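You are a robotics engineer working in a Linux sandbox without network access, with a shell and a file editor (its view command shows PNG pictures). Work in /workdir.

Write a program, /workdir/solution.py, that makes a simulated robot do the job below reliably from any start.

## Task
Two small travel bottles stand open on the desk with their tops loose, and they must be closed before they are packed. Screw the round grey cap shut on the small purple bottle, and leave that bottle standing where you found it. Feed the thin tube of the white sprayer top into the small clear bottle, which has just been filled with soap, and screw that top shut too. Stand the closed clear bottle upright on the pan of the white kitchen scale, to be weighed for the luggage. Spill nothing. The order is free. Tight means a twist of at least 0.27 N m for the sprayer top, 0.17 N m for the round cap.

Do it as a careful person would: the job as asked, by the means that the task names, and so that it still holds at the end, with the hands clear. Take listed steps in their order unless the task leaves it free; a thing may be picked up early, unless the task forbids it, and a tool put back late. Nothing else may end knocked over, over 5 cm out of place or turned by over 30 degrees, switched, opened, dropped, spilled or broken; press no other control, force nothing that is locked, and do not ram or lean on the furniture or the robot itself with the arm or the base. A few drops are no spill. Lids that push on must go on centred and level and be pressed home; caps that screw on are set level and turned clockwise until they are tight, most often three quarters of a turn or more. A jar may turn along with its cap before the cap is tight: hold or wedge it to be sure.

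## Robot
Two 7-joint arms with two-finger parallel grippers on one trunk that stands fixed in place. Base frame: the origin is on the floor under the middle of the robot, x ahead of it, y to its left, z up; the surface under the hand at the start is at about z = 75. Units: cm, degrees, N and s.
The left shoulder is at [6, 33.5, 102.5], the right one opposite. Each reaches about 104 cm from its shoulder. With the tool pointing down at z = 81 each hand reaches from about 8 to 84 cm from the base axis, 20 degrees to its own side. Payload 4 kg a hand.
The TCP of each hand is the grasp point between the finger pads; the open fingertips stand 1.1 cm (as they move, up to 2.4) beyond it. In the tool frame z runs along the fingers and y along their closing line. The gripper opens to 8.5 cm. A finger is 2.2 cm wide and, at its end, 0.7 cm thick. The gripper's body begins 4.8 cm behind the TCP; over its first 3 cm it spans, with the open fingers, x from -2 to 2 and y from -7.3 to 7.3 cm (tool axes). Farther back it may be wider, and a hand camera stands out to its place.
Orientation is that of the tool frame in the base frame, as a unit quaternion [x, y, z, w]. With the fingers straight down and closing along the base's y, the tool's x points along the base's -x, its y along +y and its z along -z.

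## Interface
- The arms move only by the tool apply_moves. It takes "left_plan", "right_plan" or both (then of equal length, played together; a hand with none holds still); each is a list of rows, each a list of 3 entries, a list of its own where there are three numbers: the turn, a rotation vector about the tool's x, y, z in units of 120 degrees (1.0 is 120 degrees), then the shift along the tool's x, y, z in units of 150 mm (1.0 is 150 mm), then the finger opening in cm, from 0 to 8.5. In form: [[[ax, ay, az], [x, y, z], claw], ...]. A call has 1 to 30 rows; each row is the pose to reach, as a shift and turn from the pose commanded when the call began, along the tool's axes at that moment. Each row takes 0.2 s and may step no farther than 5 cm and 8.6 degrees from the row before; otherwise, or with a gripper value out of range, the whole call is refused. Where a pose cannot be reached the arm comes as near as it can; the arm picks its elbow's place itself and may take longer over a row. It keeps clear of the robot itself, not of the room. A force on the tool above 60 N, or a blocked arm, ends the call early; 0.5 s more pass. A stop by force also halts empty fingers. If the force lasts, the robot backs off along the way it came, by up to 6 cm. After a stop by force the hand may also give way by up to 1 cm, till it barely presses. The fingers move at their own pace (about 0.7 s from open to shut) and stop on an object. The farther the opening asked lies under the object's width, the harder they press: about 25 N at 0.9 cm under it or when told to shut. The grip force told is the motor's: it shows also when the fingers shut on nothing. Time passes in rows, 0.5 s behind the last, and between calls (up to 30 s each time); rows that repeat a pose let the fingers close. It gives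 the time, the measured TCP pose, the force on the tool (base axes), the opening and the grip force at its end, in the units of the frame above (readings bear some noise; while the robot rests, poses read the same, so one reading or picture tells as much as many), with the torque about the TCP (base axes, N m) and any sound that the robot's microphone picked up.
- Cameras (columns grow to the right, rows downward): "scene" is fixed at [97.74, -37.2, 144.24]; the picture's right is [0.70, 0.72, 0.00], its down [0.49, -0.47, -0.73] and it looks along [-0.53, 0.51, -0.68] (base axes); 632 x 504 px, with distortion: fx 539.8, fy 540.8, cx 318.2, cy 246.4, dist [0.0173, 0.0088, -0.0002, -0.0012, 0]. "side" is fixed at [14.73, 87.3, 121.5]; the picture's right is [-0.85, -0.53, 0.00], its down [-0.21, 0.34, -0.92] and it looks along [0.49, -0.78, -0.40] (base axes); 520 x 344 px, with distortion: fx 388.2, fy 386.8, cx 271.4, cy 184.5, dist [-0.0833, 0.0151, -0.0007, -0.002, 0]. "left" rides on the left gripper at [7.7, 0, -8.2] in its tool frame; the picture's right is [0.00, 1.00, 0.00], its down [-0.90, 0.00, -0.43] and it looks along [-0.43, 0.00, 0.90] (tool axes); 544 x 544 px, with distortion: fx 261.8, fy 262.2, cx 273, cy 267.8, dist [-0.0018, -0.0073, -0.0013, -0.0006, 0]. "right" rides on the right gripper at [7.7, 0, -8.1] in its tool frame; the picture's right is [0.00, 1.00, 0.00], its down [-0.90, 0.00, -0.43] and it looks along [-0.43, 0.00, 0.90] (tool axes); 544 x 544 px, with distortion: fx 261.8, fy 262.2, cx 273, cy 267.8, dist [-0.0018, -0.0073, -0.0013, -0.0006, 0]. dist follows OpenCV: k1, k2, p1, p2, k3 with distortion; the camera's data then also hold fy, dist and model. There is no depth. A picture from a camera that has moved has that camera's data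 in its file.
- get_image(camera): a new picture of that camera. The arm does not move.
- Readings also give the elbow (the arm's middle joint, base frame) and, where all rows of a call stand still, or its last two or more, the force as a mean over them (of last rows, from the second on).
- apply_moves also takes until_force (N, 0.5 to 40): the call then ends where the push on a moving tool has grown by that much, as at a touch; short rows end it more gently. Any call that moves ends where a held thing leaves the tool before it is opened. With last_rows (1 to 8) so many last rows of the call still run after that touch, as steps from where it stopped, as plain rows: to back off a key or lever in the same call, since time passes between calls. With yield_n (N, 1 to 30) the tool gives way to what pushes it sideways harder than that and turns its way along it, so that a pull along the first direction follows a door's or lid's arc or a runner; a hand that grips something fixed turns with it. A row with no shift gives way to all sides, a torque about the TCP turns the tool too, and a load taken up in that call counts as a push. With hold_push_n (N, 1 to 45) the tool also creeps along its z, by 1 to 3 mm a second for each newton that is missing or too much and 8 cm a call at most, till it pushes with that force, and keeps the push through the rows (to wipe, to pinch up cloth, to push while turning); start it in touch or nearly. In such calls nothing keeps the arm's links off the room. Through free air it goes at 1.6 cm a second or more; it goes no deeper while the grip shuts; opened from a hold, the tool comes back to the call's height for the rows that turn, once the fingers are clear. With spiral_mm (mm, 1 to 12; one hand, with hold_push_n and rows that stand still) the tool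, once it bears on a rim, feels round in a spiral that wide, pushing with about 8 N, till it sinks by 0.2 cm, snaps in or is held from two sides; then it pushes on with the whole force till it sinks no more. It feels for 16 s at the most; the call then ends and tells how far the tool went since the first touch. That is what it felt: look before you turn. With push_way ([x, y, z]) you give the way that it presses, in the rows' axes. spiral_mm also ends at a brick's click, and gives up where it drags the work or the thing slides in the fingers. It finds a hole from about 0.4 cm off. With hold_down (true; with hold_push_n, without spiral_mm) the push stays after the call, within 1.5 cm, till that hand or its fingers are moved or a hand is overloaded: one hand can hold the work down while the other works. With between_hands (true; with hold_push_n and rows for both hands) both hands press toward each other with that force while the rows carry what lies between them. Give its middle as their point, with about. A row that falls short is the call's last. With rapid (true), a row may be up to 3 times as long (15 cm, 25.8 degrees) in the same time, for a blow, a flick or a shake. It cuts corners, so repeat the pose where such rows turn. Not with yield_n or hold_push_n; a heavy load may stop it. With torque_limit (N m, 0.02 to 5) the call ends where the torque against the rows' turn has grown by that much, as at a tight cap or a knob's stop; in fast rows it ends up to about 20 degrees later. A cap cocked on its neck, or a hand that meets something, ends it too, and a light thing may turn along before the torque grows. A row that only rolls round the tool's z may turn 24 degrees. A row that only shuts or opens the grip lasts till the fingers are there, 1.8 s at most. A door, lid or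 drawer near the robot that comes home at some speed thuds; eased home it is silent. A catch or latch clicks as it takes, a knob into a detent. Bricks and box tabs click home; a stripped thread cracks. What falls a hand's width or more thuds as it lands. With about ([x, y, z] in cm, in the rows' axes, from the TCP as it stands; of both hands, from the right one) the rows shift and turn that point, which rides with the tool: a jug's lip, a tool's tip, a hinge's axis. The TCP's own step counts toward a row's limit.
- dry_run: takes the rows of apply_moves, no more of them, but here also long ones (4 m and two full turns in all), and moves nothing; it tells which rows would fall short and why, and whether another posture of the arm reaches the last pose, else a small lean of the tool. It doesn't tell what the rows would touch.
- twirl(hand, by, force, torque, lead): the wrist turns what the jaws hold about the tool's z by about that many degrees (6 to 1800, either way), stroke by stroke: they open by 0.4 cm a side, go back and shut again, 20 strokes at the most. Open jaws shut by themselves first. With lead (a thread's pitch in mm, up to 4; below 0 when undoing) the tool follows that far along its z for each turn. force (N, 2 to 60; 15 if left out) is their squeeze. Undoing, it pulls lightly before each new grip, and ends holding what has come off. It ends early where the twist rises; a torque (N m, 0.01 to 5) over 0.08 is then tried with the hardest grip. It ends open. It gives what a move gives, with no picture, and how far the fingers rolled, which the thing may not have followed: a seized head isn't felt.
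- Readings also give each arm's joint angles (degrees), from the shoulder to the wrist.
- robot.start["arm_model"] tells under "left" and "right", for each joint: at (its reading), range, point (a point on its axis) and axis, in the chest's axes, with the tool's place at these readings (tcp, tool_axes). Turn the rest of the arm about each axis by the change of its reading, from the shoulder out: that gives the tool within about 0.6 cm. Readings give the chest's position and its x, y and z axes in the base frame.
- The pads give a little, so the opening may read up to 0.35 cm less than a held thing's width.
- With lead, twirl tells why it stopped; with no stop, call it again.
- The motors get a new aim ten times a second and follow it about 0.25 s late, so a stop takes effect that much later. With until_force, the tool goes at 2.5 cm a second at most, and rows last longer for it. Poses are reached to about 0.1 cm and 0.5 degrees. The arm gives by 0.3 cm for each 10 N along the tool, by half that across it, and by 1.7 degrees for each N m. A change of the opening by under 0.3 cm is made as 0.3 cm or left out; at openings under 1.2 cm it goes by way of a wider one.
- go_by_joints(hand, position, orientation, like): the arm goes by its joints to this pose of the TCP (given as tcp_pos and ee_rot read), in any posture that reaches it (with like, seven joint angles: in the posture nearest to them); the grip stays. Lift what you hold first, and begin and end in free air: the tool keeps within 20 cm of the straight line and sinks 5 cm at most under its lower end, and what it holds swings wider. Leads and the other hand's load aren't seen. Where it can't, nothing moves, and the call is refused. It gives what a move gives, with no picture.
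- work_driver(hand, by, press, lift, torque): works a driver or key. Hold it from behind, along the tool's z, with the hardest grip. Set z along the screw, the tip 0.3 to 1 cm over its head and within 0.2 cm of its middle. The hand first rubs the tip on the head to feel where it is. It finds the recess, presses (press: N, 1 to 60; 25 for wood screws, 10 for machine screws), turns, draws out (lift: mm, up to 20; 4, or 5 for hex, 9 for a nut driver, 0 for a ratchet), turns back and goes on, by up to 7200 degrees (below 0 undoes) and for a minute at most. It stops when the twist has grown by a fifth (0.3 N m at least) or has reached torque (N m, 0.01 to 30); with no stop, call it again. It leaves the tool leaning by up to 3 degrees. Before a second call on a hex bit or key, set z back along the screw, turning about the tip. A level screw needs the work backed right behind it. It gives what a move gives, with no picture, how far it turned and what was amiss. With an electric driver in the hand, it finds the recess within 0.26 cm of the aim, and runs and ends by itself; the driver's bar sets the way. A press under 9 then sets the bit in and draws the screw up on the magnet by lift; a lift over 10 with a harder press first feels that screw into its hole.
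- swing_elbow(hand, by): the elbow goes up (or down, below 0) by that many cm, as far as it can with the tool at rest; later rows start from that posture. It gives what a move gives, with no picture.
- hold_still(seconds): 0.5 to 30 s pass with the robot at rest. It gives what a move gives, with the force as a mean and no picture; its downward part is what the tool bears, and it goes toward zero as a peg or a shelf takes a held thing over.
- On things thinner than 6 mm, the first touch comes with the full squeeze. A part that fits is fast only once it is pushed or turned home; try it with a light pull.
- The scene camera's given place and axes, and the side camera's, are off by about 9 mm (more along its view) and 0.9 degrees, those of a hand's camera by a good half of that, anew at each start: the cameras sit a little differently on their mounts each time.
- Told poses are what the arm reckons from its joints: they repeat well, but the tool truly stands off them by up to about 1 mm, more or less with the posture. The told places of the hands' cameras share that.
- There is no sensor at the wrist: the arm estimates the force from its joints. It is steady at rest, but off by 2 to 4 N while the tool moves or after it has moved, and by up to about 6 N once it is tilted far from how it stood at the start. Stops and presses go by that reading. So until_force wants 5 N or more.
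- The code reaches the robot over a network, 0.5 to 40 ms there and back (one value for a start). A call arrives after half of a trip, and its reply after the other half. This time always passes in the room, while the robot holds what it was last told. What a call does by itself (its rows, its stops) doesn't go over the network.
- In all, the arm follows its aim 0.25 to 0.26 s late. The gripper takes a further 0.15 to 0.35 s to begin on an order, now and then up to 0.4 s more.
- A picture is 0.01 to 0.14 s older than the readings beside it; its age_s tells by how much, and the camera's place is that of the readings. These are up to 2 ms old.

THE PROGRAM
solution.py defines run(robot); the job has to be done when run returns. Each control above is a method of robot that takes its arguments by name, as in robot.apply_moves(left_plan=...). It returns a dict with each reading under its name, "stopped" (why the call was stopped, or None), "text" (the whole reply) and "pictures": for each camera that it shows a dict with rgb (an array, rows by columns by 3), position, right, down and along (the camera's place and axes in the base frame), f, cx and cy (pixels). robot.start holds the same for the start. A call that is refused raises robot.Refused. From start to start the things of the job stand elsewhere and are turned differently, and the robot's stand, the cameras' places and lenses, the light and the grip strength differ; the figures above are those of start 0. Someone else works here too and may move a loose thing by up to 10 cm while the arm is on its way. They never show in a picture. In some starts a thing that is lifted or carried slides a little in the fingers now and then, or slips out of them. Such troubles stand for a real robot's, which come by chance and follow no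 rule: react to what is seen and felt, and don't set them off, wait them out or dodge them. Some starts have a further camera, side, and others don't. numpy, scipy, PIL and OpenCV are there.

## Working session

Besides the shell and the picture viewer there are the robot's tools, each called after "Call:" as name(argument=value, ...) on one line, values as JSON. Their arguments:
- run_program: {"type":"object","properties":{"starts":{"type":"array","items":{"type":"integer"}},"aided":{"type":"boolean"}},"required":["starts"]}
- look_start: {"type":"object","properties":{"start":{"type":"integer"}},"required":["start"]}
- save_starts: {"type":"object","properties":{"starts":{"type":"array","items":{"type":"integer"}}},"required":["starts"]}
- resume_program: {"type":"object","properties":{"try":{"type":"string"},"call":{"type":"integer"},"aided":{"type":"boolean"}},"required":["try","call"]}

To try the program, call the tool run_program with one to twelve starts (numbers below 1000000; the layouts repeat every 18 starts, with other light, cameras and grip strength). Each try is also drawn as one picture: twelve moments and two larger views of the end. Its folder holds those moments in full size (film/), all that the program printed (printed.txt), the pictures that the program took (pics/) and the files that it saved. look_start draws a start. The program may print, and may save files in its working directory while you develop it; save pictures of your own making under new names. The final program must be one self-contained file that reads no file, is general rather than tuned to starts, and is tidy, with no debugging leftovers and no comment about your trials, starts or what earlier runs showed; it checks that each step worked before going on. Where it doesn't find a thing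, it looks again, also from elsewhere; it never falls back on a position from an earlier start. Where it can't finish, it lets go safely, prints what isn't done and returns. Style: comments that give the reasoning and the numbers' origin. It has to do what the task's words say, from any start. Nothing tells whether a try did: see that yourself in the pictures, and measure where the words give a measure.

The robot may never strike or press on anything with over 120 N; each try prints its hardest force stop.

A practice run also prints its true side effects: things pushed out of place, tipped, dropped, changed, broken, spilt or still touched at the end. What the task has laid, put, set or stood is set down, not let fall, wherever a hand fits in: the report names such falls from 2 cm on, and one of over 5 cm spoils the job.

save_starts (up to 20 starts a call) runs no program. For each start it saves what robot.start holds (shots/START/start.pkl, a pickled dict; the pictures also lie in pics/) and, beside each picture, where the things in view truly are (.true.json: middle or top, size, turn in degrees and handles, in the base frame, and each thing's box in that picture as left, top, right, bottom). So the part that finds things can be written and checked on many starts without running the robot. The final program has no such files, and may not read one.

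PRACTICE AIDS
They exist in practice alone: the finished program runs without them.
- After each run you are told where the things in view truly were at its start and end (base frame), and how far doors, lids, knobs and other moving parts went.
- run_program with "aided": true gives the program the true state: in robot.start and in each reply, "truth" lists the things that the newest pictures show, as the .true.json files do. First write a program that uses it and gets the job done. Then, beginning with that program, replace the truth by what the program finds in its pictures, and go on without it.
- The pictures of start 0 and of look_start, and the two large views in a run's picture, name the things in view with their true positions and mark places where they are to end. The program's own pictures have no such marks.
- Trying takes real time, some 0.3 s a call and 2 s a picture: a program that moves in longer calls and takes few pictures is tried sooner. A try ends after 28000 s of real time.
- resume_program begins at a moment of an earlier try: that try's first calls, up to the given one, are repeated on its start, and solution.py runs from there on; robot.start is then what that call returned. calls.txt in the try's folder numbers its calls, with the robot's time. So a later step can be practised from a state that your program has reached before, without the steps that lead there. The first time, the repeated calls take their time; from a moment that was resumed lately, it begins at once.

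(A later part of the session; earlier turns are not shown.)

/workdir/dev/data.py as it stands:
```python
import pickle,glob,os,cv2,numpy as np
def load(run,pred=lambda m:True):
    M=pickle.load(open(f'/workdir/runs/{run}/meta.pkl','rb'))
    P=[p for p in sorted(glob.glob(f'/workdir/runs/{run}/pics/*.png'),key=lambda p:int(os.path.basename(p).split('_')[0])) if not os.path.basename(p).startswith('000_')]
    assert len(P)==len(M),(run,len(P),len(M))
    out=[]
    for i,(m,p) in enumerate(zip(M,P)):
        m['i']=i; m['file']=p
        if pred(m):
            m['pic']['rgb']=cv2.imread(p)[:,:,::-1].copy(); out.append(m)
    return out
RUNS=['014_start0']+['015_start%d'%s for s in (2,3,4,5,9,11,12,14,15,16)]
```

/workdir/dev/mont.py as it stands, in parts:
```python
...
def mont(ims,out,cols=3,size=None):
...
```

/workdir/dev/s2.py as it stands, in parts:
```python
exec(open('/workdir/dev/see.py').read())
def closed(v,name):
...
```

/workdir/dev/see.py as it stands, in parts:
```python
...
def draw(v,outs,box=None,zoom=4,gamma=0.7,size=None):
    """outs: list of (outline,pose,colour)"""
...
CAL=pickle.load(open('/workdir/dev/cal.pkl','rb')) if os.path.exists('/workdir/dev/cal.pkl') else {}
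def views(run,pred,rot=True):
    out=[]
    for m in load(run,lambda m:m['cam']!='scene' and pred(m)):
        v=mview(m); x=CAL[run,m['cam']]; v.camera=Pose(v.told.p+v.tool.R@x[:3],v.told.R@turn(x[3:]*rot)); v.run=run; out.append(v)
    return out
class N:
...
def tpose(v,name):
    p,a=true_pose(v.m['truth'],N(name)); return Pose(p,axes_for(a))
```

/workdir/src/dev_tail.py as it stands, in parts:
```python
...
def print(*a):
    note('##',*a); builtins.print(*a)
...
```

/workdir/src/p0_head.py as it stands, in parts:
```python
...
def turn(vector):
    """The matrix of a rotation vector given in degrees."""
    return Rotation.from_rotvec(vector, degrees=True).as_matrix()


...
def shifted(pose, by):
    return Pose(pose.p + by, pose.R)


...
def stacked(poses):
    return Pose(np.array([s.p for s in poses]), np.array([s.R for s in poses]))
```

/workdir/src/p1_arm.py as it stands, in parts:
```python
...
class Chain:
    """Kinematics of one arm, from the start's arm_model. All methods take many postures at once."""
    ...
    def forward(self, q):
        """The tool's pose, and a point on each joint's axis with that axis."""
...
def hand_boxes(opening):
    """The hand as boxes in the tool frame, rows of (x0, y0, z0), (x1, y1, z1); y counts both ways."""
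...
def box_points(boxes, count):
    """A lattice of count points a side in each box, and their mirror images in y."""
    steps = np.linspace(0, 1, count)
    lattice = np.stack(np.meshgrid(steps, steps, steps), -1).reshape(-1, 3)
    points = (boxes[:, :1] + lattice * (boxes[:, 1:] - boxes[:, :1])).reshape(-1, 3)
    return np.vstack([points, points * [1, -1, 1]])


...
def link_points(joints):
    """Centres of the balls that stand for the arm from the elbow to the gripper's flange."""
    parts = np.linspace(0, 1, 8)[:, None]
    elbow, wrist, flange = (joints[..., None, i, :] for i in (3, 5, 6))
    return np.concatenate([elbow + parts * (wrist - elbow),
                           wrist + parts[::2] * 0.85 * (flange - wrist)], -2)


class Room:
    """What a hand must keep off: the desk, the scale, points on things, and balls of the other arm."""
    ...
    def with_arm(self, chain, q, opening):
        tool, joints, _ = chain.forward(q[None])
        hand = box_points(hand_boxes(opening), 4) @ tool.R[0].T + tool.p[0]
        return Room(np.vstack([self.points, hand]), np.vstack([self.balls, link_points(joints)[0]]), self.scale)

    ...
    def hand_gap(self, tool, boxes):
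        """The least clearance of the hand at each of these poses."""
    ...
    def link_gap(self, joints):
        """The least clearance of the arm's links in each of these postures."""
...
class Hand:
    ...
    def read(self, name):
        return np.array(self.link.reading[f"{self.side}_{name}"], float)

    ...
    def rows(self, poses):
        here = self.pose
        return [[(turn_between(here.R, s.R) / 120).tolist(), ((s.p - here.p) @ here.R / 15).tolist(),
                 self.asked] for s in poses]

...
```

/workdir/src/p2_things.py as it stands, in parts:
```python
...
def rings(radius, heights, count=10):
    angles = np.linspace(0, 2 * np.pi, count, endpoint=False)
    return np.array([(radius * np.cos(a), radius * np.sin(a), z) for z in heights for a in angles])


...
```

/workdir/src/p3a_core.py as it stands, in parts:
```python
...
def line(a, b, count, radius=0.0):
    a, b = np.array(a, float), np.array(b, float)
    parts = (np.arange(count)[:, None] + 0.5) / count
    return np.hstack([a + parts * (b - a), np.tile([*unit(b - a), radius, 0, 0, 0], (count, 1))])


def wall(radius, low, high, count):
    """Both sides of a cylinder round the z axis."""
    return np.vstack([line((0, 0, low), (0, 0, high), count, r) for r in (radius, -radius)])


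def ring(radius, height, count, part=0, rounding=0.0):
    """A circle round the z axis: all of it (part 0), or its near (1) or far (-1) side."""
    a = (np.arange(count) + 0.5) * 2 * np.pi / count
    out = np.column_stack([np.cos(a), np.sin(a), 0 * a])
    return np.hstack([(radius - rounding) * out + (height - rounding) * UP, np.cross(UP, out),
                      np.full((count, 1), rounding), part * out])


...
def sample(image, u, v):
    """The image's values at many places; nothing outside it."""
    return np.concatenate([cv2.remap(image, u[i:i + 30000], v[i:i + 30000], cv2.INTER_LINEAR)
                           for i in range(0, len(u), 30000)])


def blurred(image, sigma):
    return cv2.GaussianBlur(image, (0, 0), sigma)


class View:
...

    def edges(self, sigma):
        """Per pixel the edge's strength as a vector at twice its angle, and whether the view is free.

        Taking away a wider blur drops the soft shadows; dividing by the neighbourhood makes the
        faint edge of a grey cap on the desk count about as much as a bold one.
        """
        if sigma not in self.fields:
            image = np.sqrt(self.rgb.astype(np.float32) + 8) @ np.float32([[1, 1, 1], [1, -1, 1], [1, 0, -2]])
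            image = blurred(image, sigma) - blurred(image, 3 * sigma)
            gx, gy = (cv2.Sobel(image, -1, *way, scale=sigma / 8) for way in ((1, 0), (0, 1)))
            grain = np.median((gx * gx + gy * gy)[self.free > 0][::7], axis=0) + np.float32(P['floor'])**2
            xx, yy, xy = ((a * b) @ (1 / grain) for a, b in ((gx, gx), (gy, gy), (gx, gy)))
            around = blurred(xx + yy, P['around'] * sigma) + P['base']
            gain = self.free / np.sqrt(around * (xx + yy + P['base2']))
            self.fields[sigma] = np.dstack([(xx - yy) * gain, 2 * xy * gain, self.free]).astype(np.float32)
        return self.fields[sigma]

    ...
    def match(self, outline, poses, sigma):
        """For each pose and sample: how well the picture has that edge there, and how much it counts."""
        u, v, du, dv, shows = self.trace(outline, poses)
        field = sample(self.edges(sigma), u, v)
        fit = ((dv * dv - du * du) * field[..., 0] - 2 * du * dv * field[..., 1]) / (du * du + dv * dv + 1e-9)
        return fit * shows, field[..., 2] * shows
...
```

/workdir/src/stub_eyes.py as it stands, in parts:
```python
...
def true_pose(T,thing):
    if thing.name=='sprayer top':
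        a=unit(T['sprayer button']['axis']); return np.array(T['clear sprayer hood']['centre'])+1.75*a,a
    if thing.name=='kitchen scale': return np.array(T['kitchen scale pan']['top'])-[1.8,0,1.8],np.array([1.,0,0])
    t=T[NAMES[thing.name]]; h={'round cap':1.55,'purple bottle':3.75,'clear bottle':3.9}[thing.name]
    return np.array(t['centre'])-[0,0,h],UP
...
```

View /tmp/a.png

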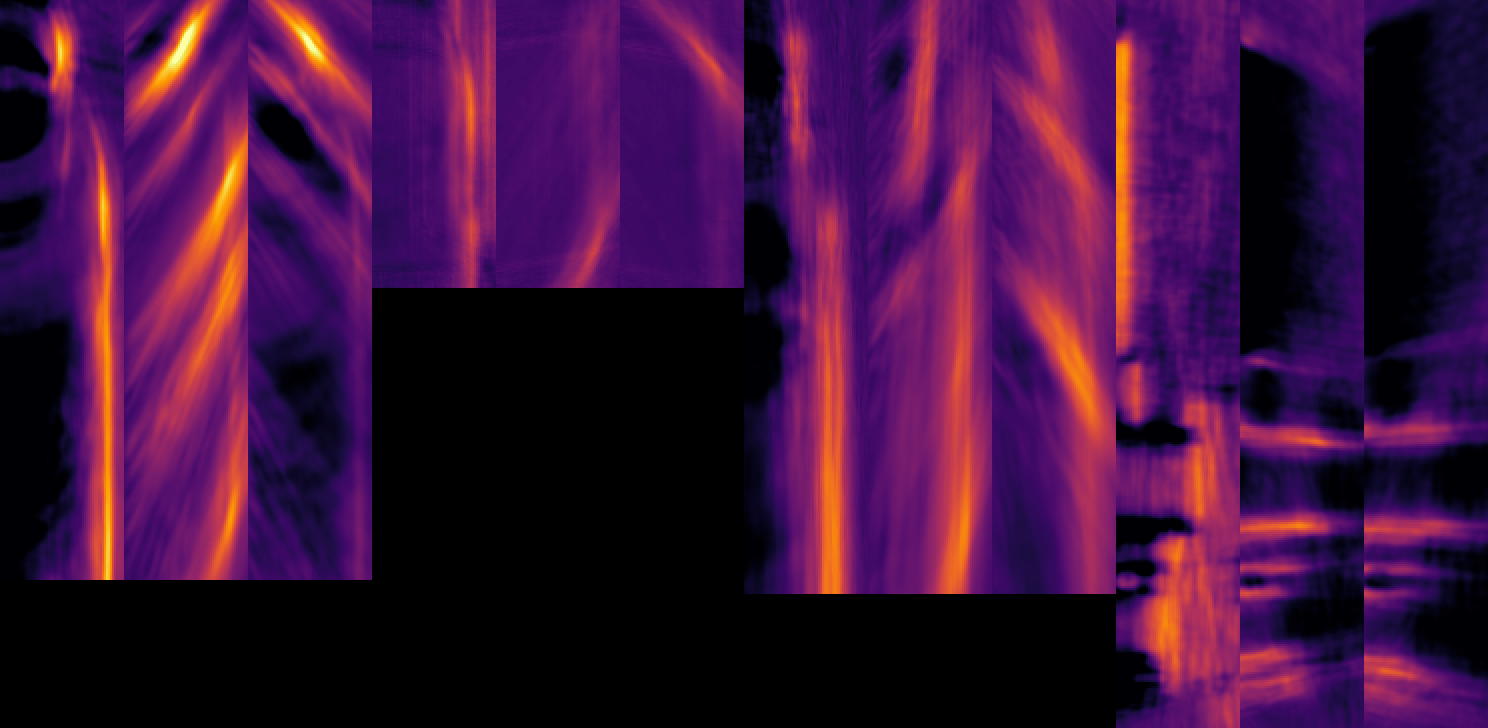

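```bash
cd /workdir && sed -i 's/+1.75\*a,a/+1.9*a,a/' src/stub_eyes.py && python - <<'E'
s=open('src/p3a_core.py').read()
s=s.replace('''    def edges(self, sigma):''','''    def pixels(self, points):
        local = (points - self.camera.p) @ self.camera.R
        return local[..., :2] / np.maximum(local[..., 2:], 1) * self.focal + self.centre

    def settle(self, mount):
        """Shift the camera to where it truly sits on the hand, and blank the hand's own fingers."""
        self.camera = shifted(self.told, self.tool.R @ mount)
        hand = np.zeros(self.free.shape, np.uint8)
        for box in hand_boxes(self.opening)[:4]:
            for corners in box_points(box[None], 2).reshape(2, 8, 3):
                corners = self.pixels(corners @ self.tool.R.T + self.tool.p)
                cv2.fillConvexPoly(hand, cv2.convexHull(corners.astype(np.int32)), 1)
        self.free[cv2.dilate(hand, np.ones((7, 7), np.uint8)) > 0] = 0
        self.fields = {}

    def edges(self, sigma):''')
s=s.replace("P=dict(",'''

def evidence(views, outline, poses, sigma):
    """The mean fit of an outline over all views; what is hardly in view counts for less."""
    total, count = np.zeros(len(poses.p)), np.full(len(poses.p), P['shrink'] * len(outline))
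    for view in views:
        near = np.flatnonzero((np.abs(view.pixels(poses.p) - view.centre) < 1.4 * view.centre).all(1))
        for part in np.array_split(near, len(near) // 2000 + 1) if len(near) else ():
            fit, weight = view.match(outline, Pose(poses.p[part], poses.R[part]), sigma)
            total[part] += fit.sum(1)
            count[part] += weight.sum(1)
    return total / count


def climb(score, seeds, spread, rounds, tries=60):
    """Improve each seed (a row of numbers) by trying others round it, ever closer. Gives them and their scores."""
    random = np.random.default_rng(0)
    for k in range(rounds):
        steps = random.uniform(-1, 1, (tries, seeds.shape[1])) * spread * 0.6 ** k
        steps[0] = 0
        trials = seeds[:, None] + steps
        scores = score(trials.reshape(-1, seeds.shape[1])).reshape(len(seeds), tries)
        seeds = trials[np.arange(len(seeds)), scores.argmax(1)]
    return seeds, scores.max(1)


def distinct(rows, scores, apart, count):
    """Indices of the best rows whose places lie apart."""
    scores, chosen = scores.copy(), []
    while len(chosen) < count and scores.max() > -np.inf:
        chosen.append(scores.argmax())
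        scores[np.linalg.norm(rows[:, :2] - rows[chosen[-1], :2], axis=1) < apart] = -np.inf
    return chosen
P=dict(shrink=0.5,''')
open('src/p3a_core.py','w').write(s)
s=open('dev/see.py').read()
s=s.replace("v.camera=Pose(v.told.p+v.tool.R@x[:3],v.told.R@turn(x[3:]*rot)); v.run=run","v.settle(x[:3]); v.run=run").replace(",rot=True","")
s+='''
PU=np.vstack([wall(1.6,0.3,5.5,7),ring(0.94,7.52,20),ring(1.6,5.5,20,1),ring(1.6,0.3,16,1),wall(0.97,6.8,7.5,1)])
CA=np.vstack([wall(1.51,0,2.4,5),ring(1.5,0,20,1),ring(1.51,3.05,24,-1,0.6)])
CL=np.vstack([wall(1.38,0.2,5.3,8),ring(1.45,0.3,16,1),ring(1.32,2.85,16),ring(1.4,5.5,12),ring(0.92,6.5,10),ring(0.9,7.7,16)])
SP=np.vstack([wall(1.24,-.6,.6,3),ring(1.18,.65,12,1),ring(1.1,-.63,12,1),wall(0.93,-2.9,-.8,4),wall(0.7,-2.6,-1.4,2),ring(0.8,-2.95,8,1),wall(.32,.8,1.7,2),wall(.12,2,6.6,8)])
def standing(X): return Pose(np.c_[X[:,:2],np.full(len(X),DESK)],np.broadcast_to(np.eye(3),(len(X),3,3)))
def lying(X): return Pose(np.c_[X[:,:2],np.full(len(X),DESK+1.29)],turn(X[:,2:3]*UP)@turn([0,83,0]))
'''
open('dev/see.py','w').write(s)
E
cat > dev/d1.py <<'E'
exec(open('/workdir/dev/see.py').read())
def mesh(*a): return np.stack(np.meshgrid(*a,indexing='ij'),-1).reshape(-1,len(a))
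for run in RUNS:
    vs=views(run,lambda m:m['tag']=='survey' and m['i']<6); o=run[4:].ljust(8)
    for n,out,po in(('purple bottle',PU,standing),('round cap',CA,standing),('clear bottle',CL,standing),('sprayer top',SP,lying)):
        t=time.time(); p,a=true_pose(vs[-1].m['truth'],N(n))
        if po is lying:
            X=mesh(np.arange(32,100,.6),np.arange(-48,48,.6),np.arange(0,360,20.)); s=evidence(vs,out[:-16][::2],po(X),2.5); sp=np.array([.5,.5,14])
        else:
            X=mesh(np.arange(32,100,.4),np.arange(-48,48,.4)); s=evidence(vs,out[::2],po(X),2.0); sp=np.array([.4,.4])
        top=np.argsort(-s)[:20000]; X,s=X[top],s[top]
        X=X[distinct(X,s,1.0,80)]; rank=np.argmax(np.linalg.norm(X[:,:2]-p[:2],axis=1)<1.0)
        X,s=climb(lambda X:evidence(vs,out,po(X),1.6),X,sp,2)
        X,s=climb(lambda X:evidence(vs,out,po(X),1.0),X,sp*.4,3,30)
        e=np.linalg.norm(X[:,:2]-p[:2],axis=1); ok=e<0.8; f=np.argmax(np.where(e>2,s,-1))
        o+='| r%2d %.2f e%.2f F%.2f@%s '%(rank,s[ok].max(initial=0),e[np.argmax(np.where(ok,s,-1))],s[f],('%d,%d'%tuple(X[f,:2])).ljust(6))
    print(o,'%.0fs'%(time.time()-t))
E
time python dev/d1.py
```

```text
start0  | r 0 0.75 e0.10 F0.47@71,-16 | r 8 0.30 e0.36 F0.47@88,39  | r 0 0.45 e0.17 F0.39@61,26  | r 6 0.37 e0.32 F0.42@80,15   2s
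start2  | r 0 0.00 e36.76 F0.39@76,-12 | r15 0.41 e0.42 F0.40@76,-12 | r 0 0.40 e0.49 F0.23@92,-6  | r72 0.29 e0.12 F0.40@83,15   2s
start3  | r 0 0.54 e0.30 F0.44@81,1   | r 9 0.20 e0.35 F0.55@80,1   | r 0 0.53 e0.42 F0.34@44,-7  | r37 0.61 e0.24 F0.47@77,12   2s
start4  | r 1 0.44 e0.21 F0.44@70,-5  | r20 0.23 e0.41 F0.54@70,-5  | r 0 0.44 e0.17 F0.26@37,-27 | r 0 0.00 e25.56 F0.47@73,10   2s
start5  | r 0 0.82 e0.08 F0.42@77,-29 | r 1 0.47 e0.02 F0.52@77,-29 | r 0 0.45 e0.12 F0.42@44,-17 | r 0 0.00 e13.72 F0.50@78,11   2s
start9  | r 0 0.67 e0.22 F0.31@90,1   | r 3 0.38 e0.20 F0.58@90,1   | r 0 0.43 e0.10 F0.42@62,6   | r24 0.60 e0.12 F0.50@86,12   2s
start11 | r 0 0.68 e0.23 F0.37@80,18  | r26 0.17 e0.31 F0.48@80,18  | r 0 0.47 e0.13 F0.36@62,-29 | r43 0.52 e0.34 F0.35@79,-12  2s
start12 | r 0 0.53 e0.34 F0.47@76,5   | r77 0.24 e0.27 F0.61@76,5   | r 0 0.52 e0.30 F0.32@51,15  | r 0 0.00 e24.80 F0.43@85,41   2s
start14 | r 0 0.83 e0.18 F0.47@74,-29 | r 1 0.45 e0.15 F0.52@74,-29 | r 0 0.47 e0.25 F0.42@62,-18 | r 1 0.46 e0.13 F0.41@78,10   2s
start15 | r 0 0.62 e0.05 F0.32@86,-11 | r 3 0.31 e0.08 F0.50@86,-11 | r 1 0.37 e0.06 F0.38@66,2   | r 0 0.00 e14.89 F0.47@84,15   2s
start16 | r 2 0.38 e0.25 F0.62@70,7   | r 9 0.19 e0.49 F0.66@70,7   | r 0 0.56 e0.07 F0.27@42,24  | r 0 0.00 e14.71 F0.46@79,14   2s
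real	0m43.011s
user	0m50.315s
sys	0m0.679s
```

```bash
cd /workdir && cat > dev/d2.py <<'E'
exec(open('/workdir/dev/see.py').read())
ims=[]
for run in RUNS:
    vs=views(run,lambda m:m['tag']=='survey' and m['i']<6)
    for n,out in(('round cap',CA),('sprayer top',SP)):
        p=tpose(vs[-1],n); l=[]
        for v in vs:
            f,c=v.match(out,stacked([p]),1.0)
            if c.sum()>len(out)*.5: l.append(draw(v,[(out[::2],p,(0,255,0))],size=150,gamma=0.9))
        ims+=(l+[np.zeros((150,150,3),np.uint8)]*3)[:2 if n[0]=='r' else 3]
mont(ims,'/tmp/a.png',10)
E
time python dev/d2.py
```

```text
real	0m2.382s
user	0m2.506s
sys	0m0.208s
```

View /tmp/a.png

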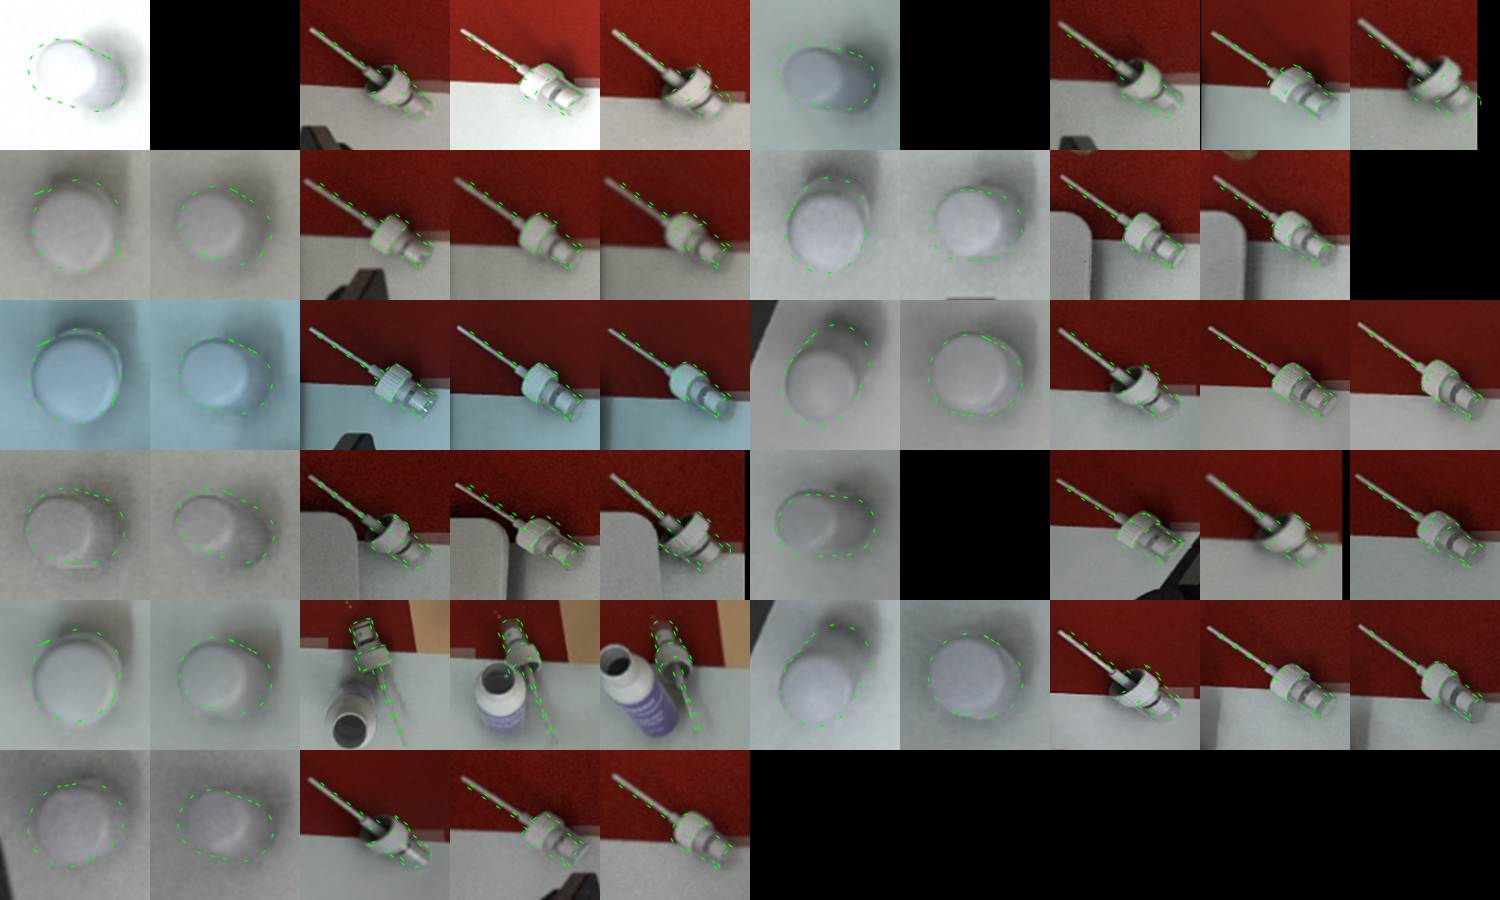

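```bash
cd /workdir && cat > dev/d3.py <<'E'
exec(open('/workdir/dev/see.py').read())
def col(v,pts):
    uv=v.pixels(np.array(pts,float).reshape(-1,3)).astype(np.float32)
    ok=sample(v.free,uv[:,:1],uv[:,1:])[:,0]>.9
    if ok.mean()<.6: return None
    return np.median(sample(blurred(v.rgb.astype(np.float32),1.2),uv[:,:1],uv[:,1:])[ok,0],0)+8
R={}
for run in RUNS:
    for v in views(run,lambda m:m['tag'].startswith(('survey','confirm'))):
        T=v.m['truth']
        if not all(k in T for k in('round cap','cooling lotion bottle','travel spray bottle','clear sprayer hood','kitchen scale pan')): continue
        lg=np.log(blurred(v.rgb.astype(np.float32),1.2)+8)[v.free>0]
        ch=lg[:,[0,2]]-lg[:,1:2]; sel=(np.abs(ch).max(1)<.35); sel&=lg[:,1]>np.percentile(lg[:,1],60)
        w=np.median(lg[sel],0) if sel.sum()>100 else np.zeros(3)
        P_={n:tpose(v,n).p for n in('round cap','purple bottle','clear bottle','sprayer top','kitchen scale')}
        d=dict(label=P_['purple bottle']+np.outer([1,2,3],UP),soap=P_['clear bottle']+np.outer([1.5,2,2.5],UP),collar=P_['sprayer top'],scale=P_['kitchen scale']+[0,0,1.8])
        if P_['round cap'][2]<75.5: d.update(cap=P_['round cap']+np.outer([1,1.5,2],UP),desk=P_['round cap']+rings(3.3,[1.5]))
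        for k,p in d.items():
            if k=='collar' and P_['sprayer top'][2]>77: continue
            c=col(v,p)
            if c is None: continue
            c=np.log(c)-w
            R.setdefault(k+('m' if k=='soap' and p[0][0]>69 else ''),[]).append([c[1],c[0]-c[1],c[2]-c[1]])
            if k=='desk' and col(v,d['cap']) is not None: R.setdefault('cap-desk',[]).append(np.array(R['cap'][-1])-R['desk'][-1])
        R.setdefault('white',[]).append([w[1],w[0]-w[1],w[2]-w[1]])
np.set_printoptions(linewidth=200,suppress=True)
for k,a in R.items():
    q=np.percentile(a,[3,15,50,85,97],axis=0).T.round(2); print(k.ljust(9),len(a),'G',q[0],'R-G',q[1],'B-G',q[2])
E
time python dev/d3.py
```

```text
collar    161 G [-0.87 -0.48 -0.07  0.14  0.18] R-G [-0.1  -0.01  0.01  0.02  0.04] B-G [-0.03 -0.    0.01  0.03  0.1 ]
white     280 G [4.68 4.84 4.99 5.1  5.35] R-G [-0.17 -0.04 -0.02  0.02  0.09] B-G [-0.12 -0.05 -0.03 -0.    0.04]
soapm     109 G [-1.78 -1.63 -1.27 -0.95 -0.59] R-G [0.1  0.21 0.45 0.92 1.04] B-G [-0.56 -0.36 -0.25 -0.02  0.05]
label     127 G [-1.47 -0.88 -0.64 -0.28 -0.05] R-G [-0.01  0.01  0.04  0.06  0.1 ] B-G [-0.01  0.07  0.29  0.41  0.48]
scale     96 G [-0.38 -0.16 -0.02  0.03  0.06] R-G [-0.02 -0.    0.01  0.02  0.03] B-G [-0.02 -0.01  0.01  0.03  0.05]
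desk      54 G [-0.39 -0.22 -0.09  0.01  0.09] R-G [-0.02 -0.01 -0.    0.    0.01] B-G [-0.02 -0.01  0.    0.01  0.01]
cap       53 G [-0.5  -0.37 -0.12 -0.03  0.01] R-G [-0.01 -0.    0.    0.01  0.02] B-G [-0.01  0.03  0.04  0.05  0.05]
cap-desk  50 G [-0.33 -0.2  -0.05  0.04  0.12] R-G [-0.01 -0.    0.01  0.02  0.03] B-G [-0.    0.03  0.04  0.05  0.06]
soap      71 G [-1.03 -0.74 -0.56 -0.44 -0.36] R-G [-0.02  0.    0.02  0.04  0.11] B-G [-1.04 -0.23 -0.13 -0.08 -0.04]
real	0m8.208s
user	0m7.943s
sys	0m1.020s
```

```bash
cd /workdir && cat > dev/d4.py <<'E'
exec(open('/workdir/dev/see.py').read())
ims=[]
for run in ('015_start3','015_start12','015_start5'):
  vs=views(run,lambda m:m['tag'].startswith(('survey','confirm','top','cap own')))
  p=tpose(vs[5],'kitchen scale').p
  a,b=np.meshgrid(np.arange(13,-13,-.04),np.arange(10,-10,-.04),indexing='ij')
  X=p+np.stack([a,b,0*a+1.8],-1); S=0;W=0
  for v in vs:
    if v.camera.R[2,2]>-.8: continue
    uv=v.pixels(X).astype(np.float32); w=sample(v.free,uv[...,0],uv[...,1])[...,None]; im=sample(v.rgb,uv[...,0],uv[...,1]); w=w*(1/np.linalg.norm(X-v.camera.p,axis=-1,keepdims=True))**4
    S=S+im*w;W=W+w
  im=(S/(W+1e-12)).astype(np.uint8)[:,:,::-1].copy()
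  for k in range(-12,13):
    cv2.line(im,(0,int((13-k)*25)),(6 if k%5 else 14,int((13-k)*25)),(0,255,0)); 
    for y in (0,640): cv2.line(im,(int((10-k)*25),y),(int((10-k)*25),y+(5 if k%5 else 10)),(0,255,0))
  ims.append(im)
mont(ims,'/tmp/a.png',3)
E
time python dev/d4.py
```

```text
real	0m3.480s
user	0m3.557s
sys	0m0.433s
```

View /tmp/a.png

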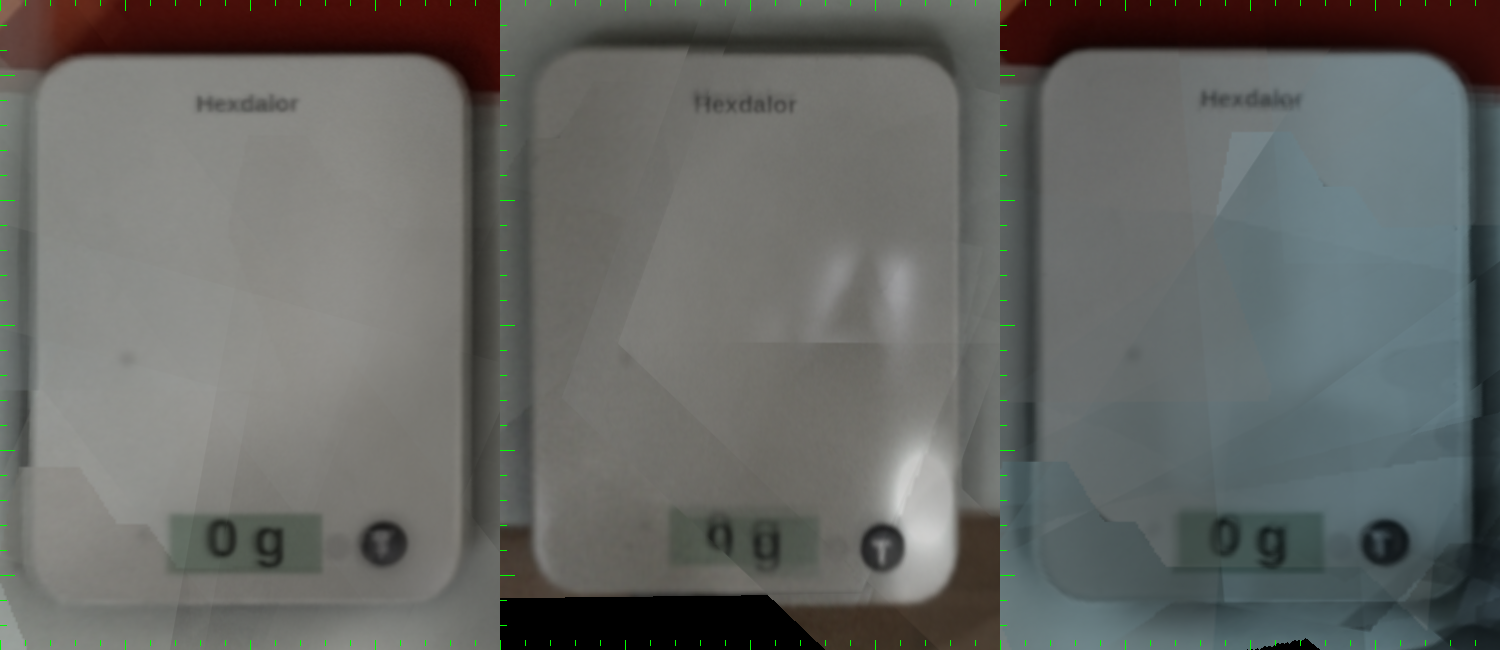

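```bash
cd /workdir && for s in 9 15; do echo == $s; grep -n -B4 -A3 -m1 REFUSED runs/015_start$s/log.txt | cut -c1-150; done; echo == 14; grep -nE "##|WATCH|left the tool|REFUSED" runs/015_start14/log.txt | cut -c1-190 | head -20
```

```text
== 9
9-18 t22 ap r n3 p[61.6  6.2 78.5] q[ 53  64   2 105 -46 -59   7] o6.66/0 F[0 0 0]  
10-20 t24 ap r n1 p[61.5  6.1 78.4] q[ 53  64   2 105 -45 -59   6] o3.17/33 F[0 2 0]  
11-21 t26 ap l n1 p[44.  46.9 97. ] q[-26   7   2 119 -16  38  38] o5.44/0 F[-1  1 -1]  
12-22 t28 go l n0 p[62.9 22.  97.2] q[ 8 34  1 75 -7 63 -2] o5.44/0 F[-2  2 -1]  
13:REFUSED it found no way there; nothing moved [ 57. -12.  92.] [ 41.  60.  -0.  31.   0.  89. -41.]
14-23 t30 go l n0 p[ 62.1   4.4 106.3] q[ 25  37   3  53  -8  79 -12] o5.44/0 F[ 0  0 -1]  
15-REFUSED it found no way there; nothing moved [ 57. -12.  92.] [ 41.  60.  -0.  31.   0.  89. -41.]
16-24 t32 go l n0 p[ 61.  -16.5 121. ] q[ 38  36  -3  39  -4  67 -28] o5.44/0 F[-1 -2  1]  
== 15
10-20 t24 ap r n1 p[65.6  2.1 80. ] q[ 45  63   2 107 -36 -60   5] o3.13/31 F[2 0 0]  
11-21 t25 ap l n1 p[44.  46.9 97. ] q[-23   7   4 119 -16  38  39] o5.44/0 F[-1 -1 -1]  
12-22 t27 go l n0 p[ 61.1  33.8 106.5] q[ -6  14  -1  95 -11  42  48] o5.44/0 F[-2  1 -2]  
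13-23 t29 go l n0 p[ 69.   11.2 117.5] q[13 21 -5 71 -6 47 56] o5.44/0 F[-1  0 -1]  
14:REFUSED it found no way there; nothing moved [ 57. -12.  92.] [41. 60. -0. 31.  0. 89. 79.]
15-24 t31 go l n0 p[ 64.7   6.7 119.4] q[19 28 -7 50  1 75 66] o5.44/0 F[-1  1  0]  
16-REFUSED it found no way there; nothing moved [ 57. -12.  92.] [41. 60. -0. 31.  0. 89. 79.]
17-25 t33 go l n0 p[ 58.1  -8.3 118.4] q[37 32 -4 45  3 77 64] o5.44/0 F[-1  2 -1]  
== 14
22:REFUSED it found no way there; nothing moved [ 85. -11. 107.] [  2.  42. -10.  66. -43.  26. -45.]
23:REFUSED it found no way there; nothing moved [ 81. -56. 133.] [-22.  25.  -2.  64. -32.  21. -23.]
89:   WATCH travel spray bottle in None [ 74.6 -29.   78.9] -> [56.  -7.9 78.9] tilt 0 yaw -153.0
106:## Setback: the right hand fell short of its goal
111:   WATCH clear sprayer hood in None [ 68.  -19.   76.1] -> [58.  -8.6 85.3] tilt 4 yaw -115.0
129:   WATCH travel spray bottle in None [56.  -7.9 78.9] -> [52.  -4.1 78.9] tilt 0 yaw -154.0
130:   WATCH clear sprayer hood in None [58.  -8.6 85.3] -> [ 67.8 -17.6  76.1] tilt 95 yaw 72.0
137:## Setback: the sprayer top is not where it was
154:   WATCH travel spray bottle in None [52.  -4.  78.9] -> [52.1 -8.  78.9] tilt 0 yaw -154.0
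166:## Setback: no way to feed the tube in
170:   WATCH clear sprayer hood in None [ 67.8 -17.6  76.1] -> [ 77.9 -17.9  76.1] tilt 96 yaw 61.0
187:226 t334 go r n0 p[ 67.2  -4.3 101.2] q[  8  36   2  86 -69  50 -12] o0.00/24 F[-1  0  0] stopped (right hand): the held thing left the tool; the commanded pose is now the measured one h
188:## Setback: the right arm was stopped: stopped (right hand): the held thing left the tool; the commanded pose is now the measured one
196:## Not done: the clear bottle is not closed: no hand can move the clear bottle
197:## Not done: the clear bottle is not on the scale: the bottle is not closed
```

```bash
cd /workdir && sed -n '155,189p' runs/015_start14/log.txt | cut -c1-150; grep -m1 "left the tool" runs/015_start14/log.txt | cut -c100-400
```

```text
184 t280 ap l n4 p[47.6 -8.  82.5] q[ 74  58   2 109 -78 -63  13] o6.64/0 F[ 2 -1  0]  
186 t281 ap l n3 p[51.1 -8.  78.4] q[ 71  64   4 104 -74 -61  11] o6.64/0 F[ 2 -1  0]  
188 t282 ap l n1 p[51.2 -8.  78.5] q[ 70  64   4 104 -74 -61  11] o6.64/0 F[ 2 -1 -1]  
189 t284 ap l n1 p[51.2 -8.  78.5] q[ 70  64   4 104 -74 -61  11] o2.84/27 F[ 2 -1 -1]  
190 t285 ap r n1 p[ 44. -47.  97.] q[-27   7   0 119 -15  37  38] o4.20/0 F[-1  1  0]  
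191 t288 go r n0 p[ 61.3 -35.8  96.3] q[-7 32  0 79 -9 63  6] o4.20/0 F[-2  0  0]  
192 t290 go r n0 p[ 68.3 -17.7  90.7] q[ 13  57   1  40  -3  87 -26] o4.20/0 F[0 0 0]  
194 t292 ap r n5 p[ 68.5 -17.8  82.2] q[ 13  61   1  47  -3  76 -26] o4.20/0 F[ 0  2 -1]  
196 t293 ap r n3 p[ 68.3 -17.6  77.7] q[ 13  64   1  50  -3  71 -25] o4.20/0 F[-1  0  2]  
198 t294 ap r n1 p[ 68.2 -17.6  77.8] q[ 13  64   1  50  -3  71 -25] o1.92/28 F[ 0 -1  1]  
199 t296 ap r n6 p[ 68.3 -17.7  90.7] q[ 13  57   1  40  -3  88 -26] o1.92/29 F[ 0  2 -1]  
## Setback: no way to feed the tube in
200 t297 ap r n1 p[ 68.3 -17.7  90.7] q[ 13  57   1  40  -3  88 -26] o6.59/0 F[0 2 0]  heard: thud
201 t299 ap l n1 p[51.2 -8.  78.5] q[ 70  64   4 104 -74 -61  11] o6.64/0 F[ 2  0 -1]  
202 t300 ap l n5 p[46.3 -7.9 90.2] q[ 75  47   2 112 -83 -62  23] o6.64/0 F[ 3  0 -3]  
   WATCH clear sprayer hood in None [ 67.8 -17.6  76.1] -> [ 77.9 -17.9  76.1] tilt 96 yaw 61.0
204 t304 ap l n1 p[46.4 -8.  90.2] q[ 75  47   2 111 -84 -62  24] o6.64/0 F[ 2  0 -2]  
205 t306 go r n0 p[ 61.2 -36.   96.4] q[-8 32  0 79 -9 63  6] o6.59/0 F[0 2 0]  
206 t308 go r n0 p[ 44.  -46.9  97. ] q[-28   7  -1 118 -15  38  37] o6.59/0 F[-1 -1  0]  
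207 t309 go l n0 p[46.6 -8.  90.2] q[ 75  47   2 111 -84 -63  23] o6.64/0 F[ 2  0 -1]  
209 t310 ap l n4 p[47.4 -8.  82.4] q[ 74  58   2 109 -78 -64  14] o6.64/0 F[2 0 0]  
211 t312 ap l n3 p[51.2 -8.  78.5] q[ 70  64   3 104 -74 -61  12] o6.64/0 F[2 0 0]  
213 t313 ap l n1 p[51.2 -8.  78.5] q[ 70  64   3 104 -74 -61  11] o2.84/29 F[2 0 0]  
214 t314 ap r n1 p[ 44. -47.  97.] q[-28   7  -1 119 -15  37  37] o4.20/0 F[-2  0  0]  
215 t317 go r n0 p[ 73.2 -32.9 102. ] q[ -2  26  -1 102 -60   2  56] o4.20/0 F[-1 -2 -1]  
216 t321 go r n0 p[ 75.4 -17.   90.7] q[  24   44   -1   85 -113  -33   84] o4.20/0 F[0 0 3]  
218 t322 ap r n5 p[ 76.6 -17.5  81.4] q[  27   54    6   86 -102  -25   67] o4.20/0 F[0 0 2]  
220 t323 ap r n3 p[ 78.7 -18.2  77.7] q[  27   60    8   81 -101  -22   65] o4.20/0 F[1 0 1]  
222 t325 ap r n1 p[ 78.7 -18.1  77.7] q[  27   60    8   81 -101  -22   65] o2.44/29 F[1 0 0]  
223 t327 ap r n6 p[ 75.3 -17.   90.7] q[  24   44   -1   85 -113  -33   84] o2.44/28 F[0 0 0]  
224 t329 go r n0 p[ 80.3 -10.5 100.5] q[ 17  38  -2  86 -96  -6  53] o2.44/29 F[-2  1  0]  
225 t331 go r n0 p[ 76.5  -5.6 108.8] q[ 12  32   0  86 -84  24  25] o2.44/28 F[ 0  0 -1]  
226 t334 go r n0 p[ 67.2  -4.3 101.2] q[  8  36   2  86 -69  50 -12] o0.00/24 F[-1  0  0] stopped (right hand): the held thing left the tool; the comm
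## Setback: the right arm was stopped: stopped (right hand): the held thing left the tool; the commanded pose is now the measured one
227 t336 ap r n1 p[ 67.2  -4.3 101.2] q[  8  36   2  86 -69  50 -12] o6.59/0 F[-1  0  0]  
right hand): the held thing left the tool; the commanded pose is now the measured one heard: thud stopped (right hand): the held thing left the tool; the commanded pose is now the measured one
```

```bash
cd /workdir && cat > dev/g1.py <<'E'
import re,pickle,sys
for f in ('p0_head','p1_arm','p2_things'): exec(open(f'/workdir/src/{f}.py').read())
import glob
for log in sorted(glob.glob('/workdir/runs/01[345]_start*/log.txt')):
    s=int(log.split('start')[1].split('/')[0]); st=pickle.load(open(f'/workdir/shots/{s%18}/start.pkl','rb'))
    ch={h[0]:Chain(st,h) for h in('left','right')}; q={h[0]:np.array(st[h+'_joint angles']) for h in('left','right')}; last='l'; acc=[];ref=set()
    def gap(h,qq):
        o='r' if h=='l' else 'l'; t,j,_=ch[h].forward(qq[None]); t2,j2,_=ch[o].forward(q[o][None])
        def allp(j):
            p=np.linspace(0,1,8)[:,None]; return np.vstack([j[0,1]+p*(j[0,3]-j[0,1]),link_points(j)[0]])
        d=np.linalg.norm(allp(j)[:,None]-allp(j2),axis=2); a,b=np.unravel_index(d.argmin(),d.shape)
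        room=Room([]).with_arm(ch[o],q[o],3.0)
        return (round(d.min()-9.6,1),int(a),int(b),round(float(room.link_gap(j)[0]),1),round(float(room.hand_gap(t,hand_boxes(5))[0]),1))
    for l in open(log):
        m=re.findall(r' ([lr]) n\d+ p\[[^\]]*\] q\[([^\]]*)\]',l)
        for h,qq in m:
            q[h]=np.array(qq.split(),float); last=h
            if ' go ' in l: acc.append(gap(h,q[h]))
        m=re.match(r'REFUSED it found.*\] \[([^\]]*)\]',l)
        if m: ref.add(gap(last,np.array(m[1].split(),float)))
    if acc: print(log.split('/')[3],'ok',[tuple(map(float,a)) for a in sorted(acc)[:1]],'REF',[tuple(map(float,a)) for a in list(ref)[:3]])
E
python dev/g1.py 2>&1 | cut -c1-220
```

```text
014_start0 ok [(4.7, 11.0, 7.0, 4.7, 9.5)] REF []
014_start2 ok [(9.5, 5.0, 7.0, 13.1, 15.0)] REF []
015_start11 ok [(12.6, 19.0, 12.0, 12.6, 5.1)] REF []
015_start12 ok [(3.9, 11.0, 7.0, 3.9, 6.1)] REF [(17.2, 1.0, 12.0, 24.4, 39.6), (16.3, 2.0, 11.0, 21.0, 24.8)]
015_start14 ok [(9.8, 1.0, 15.0, 21.8, 18.6)] REF [(51.0, 3.0, 9.0, 19.1, 52.3), (31.5, 19.0, 19.0, 25.3, 28.8)]
015_start15 ok [(10.5, 11.0, 7.0, 10.5, 40.5)] REF [(3.4, 10.0, 7.0, 3.4, 2.4), (3.4, 10.0, 7.0, 3.4, 2.6)]
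015_start16 ok [(4.9, 6.0, 7.0, 6.4, 15.4)] REF []
015_start2 ok [(9.1, 1.0, 15.0, 17.6, 30.6)] REF []
015_start3 ok [(3.4, 0.0, 15.0, 15.0, 28.0)] REF []
015_start4 ok [(13.8, 19.0, 7.0, 13.8, 29.0)] REF []
015_start5 ok [(21.0, 19.0, 19.0, 14.9, 1.4)] REF []
015_start9 ok [(12.5, 10.0, 7.0, 12.5, 38.3)] REF [(3.1, 9.0, 7.0, 3.1, 15.5)]
```

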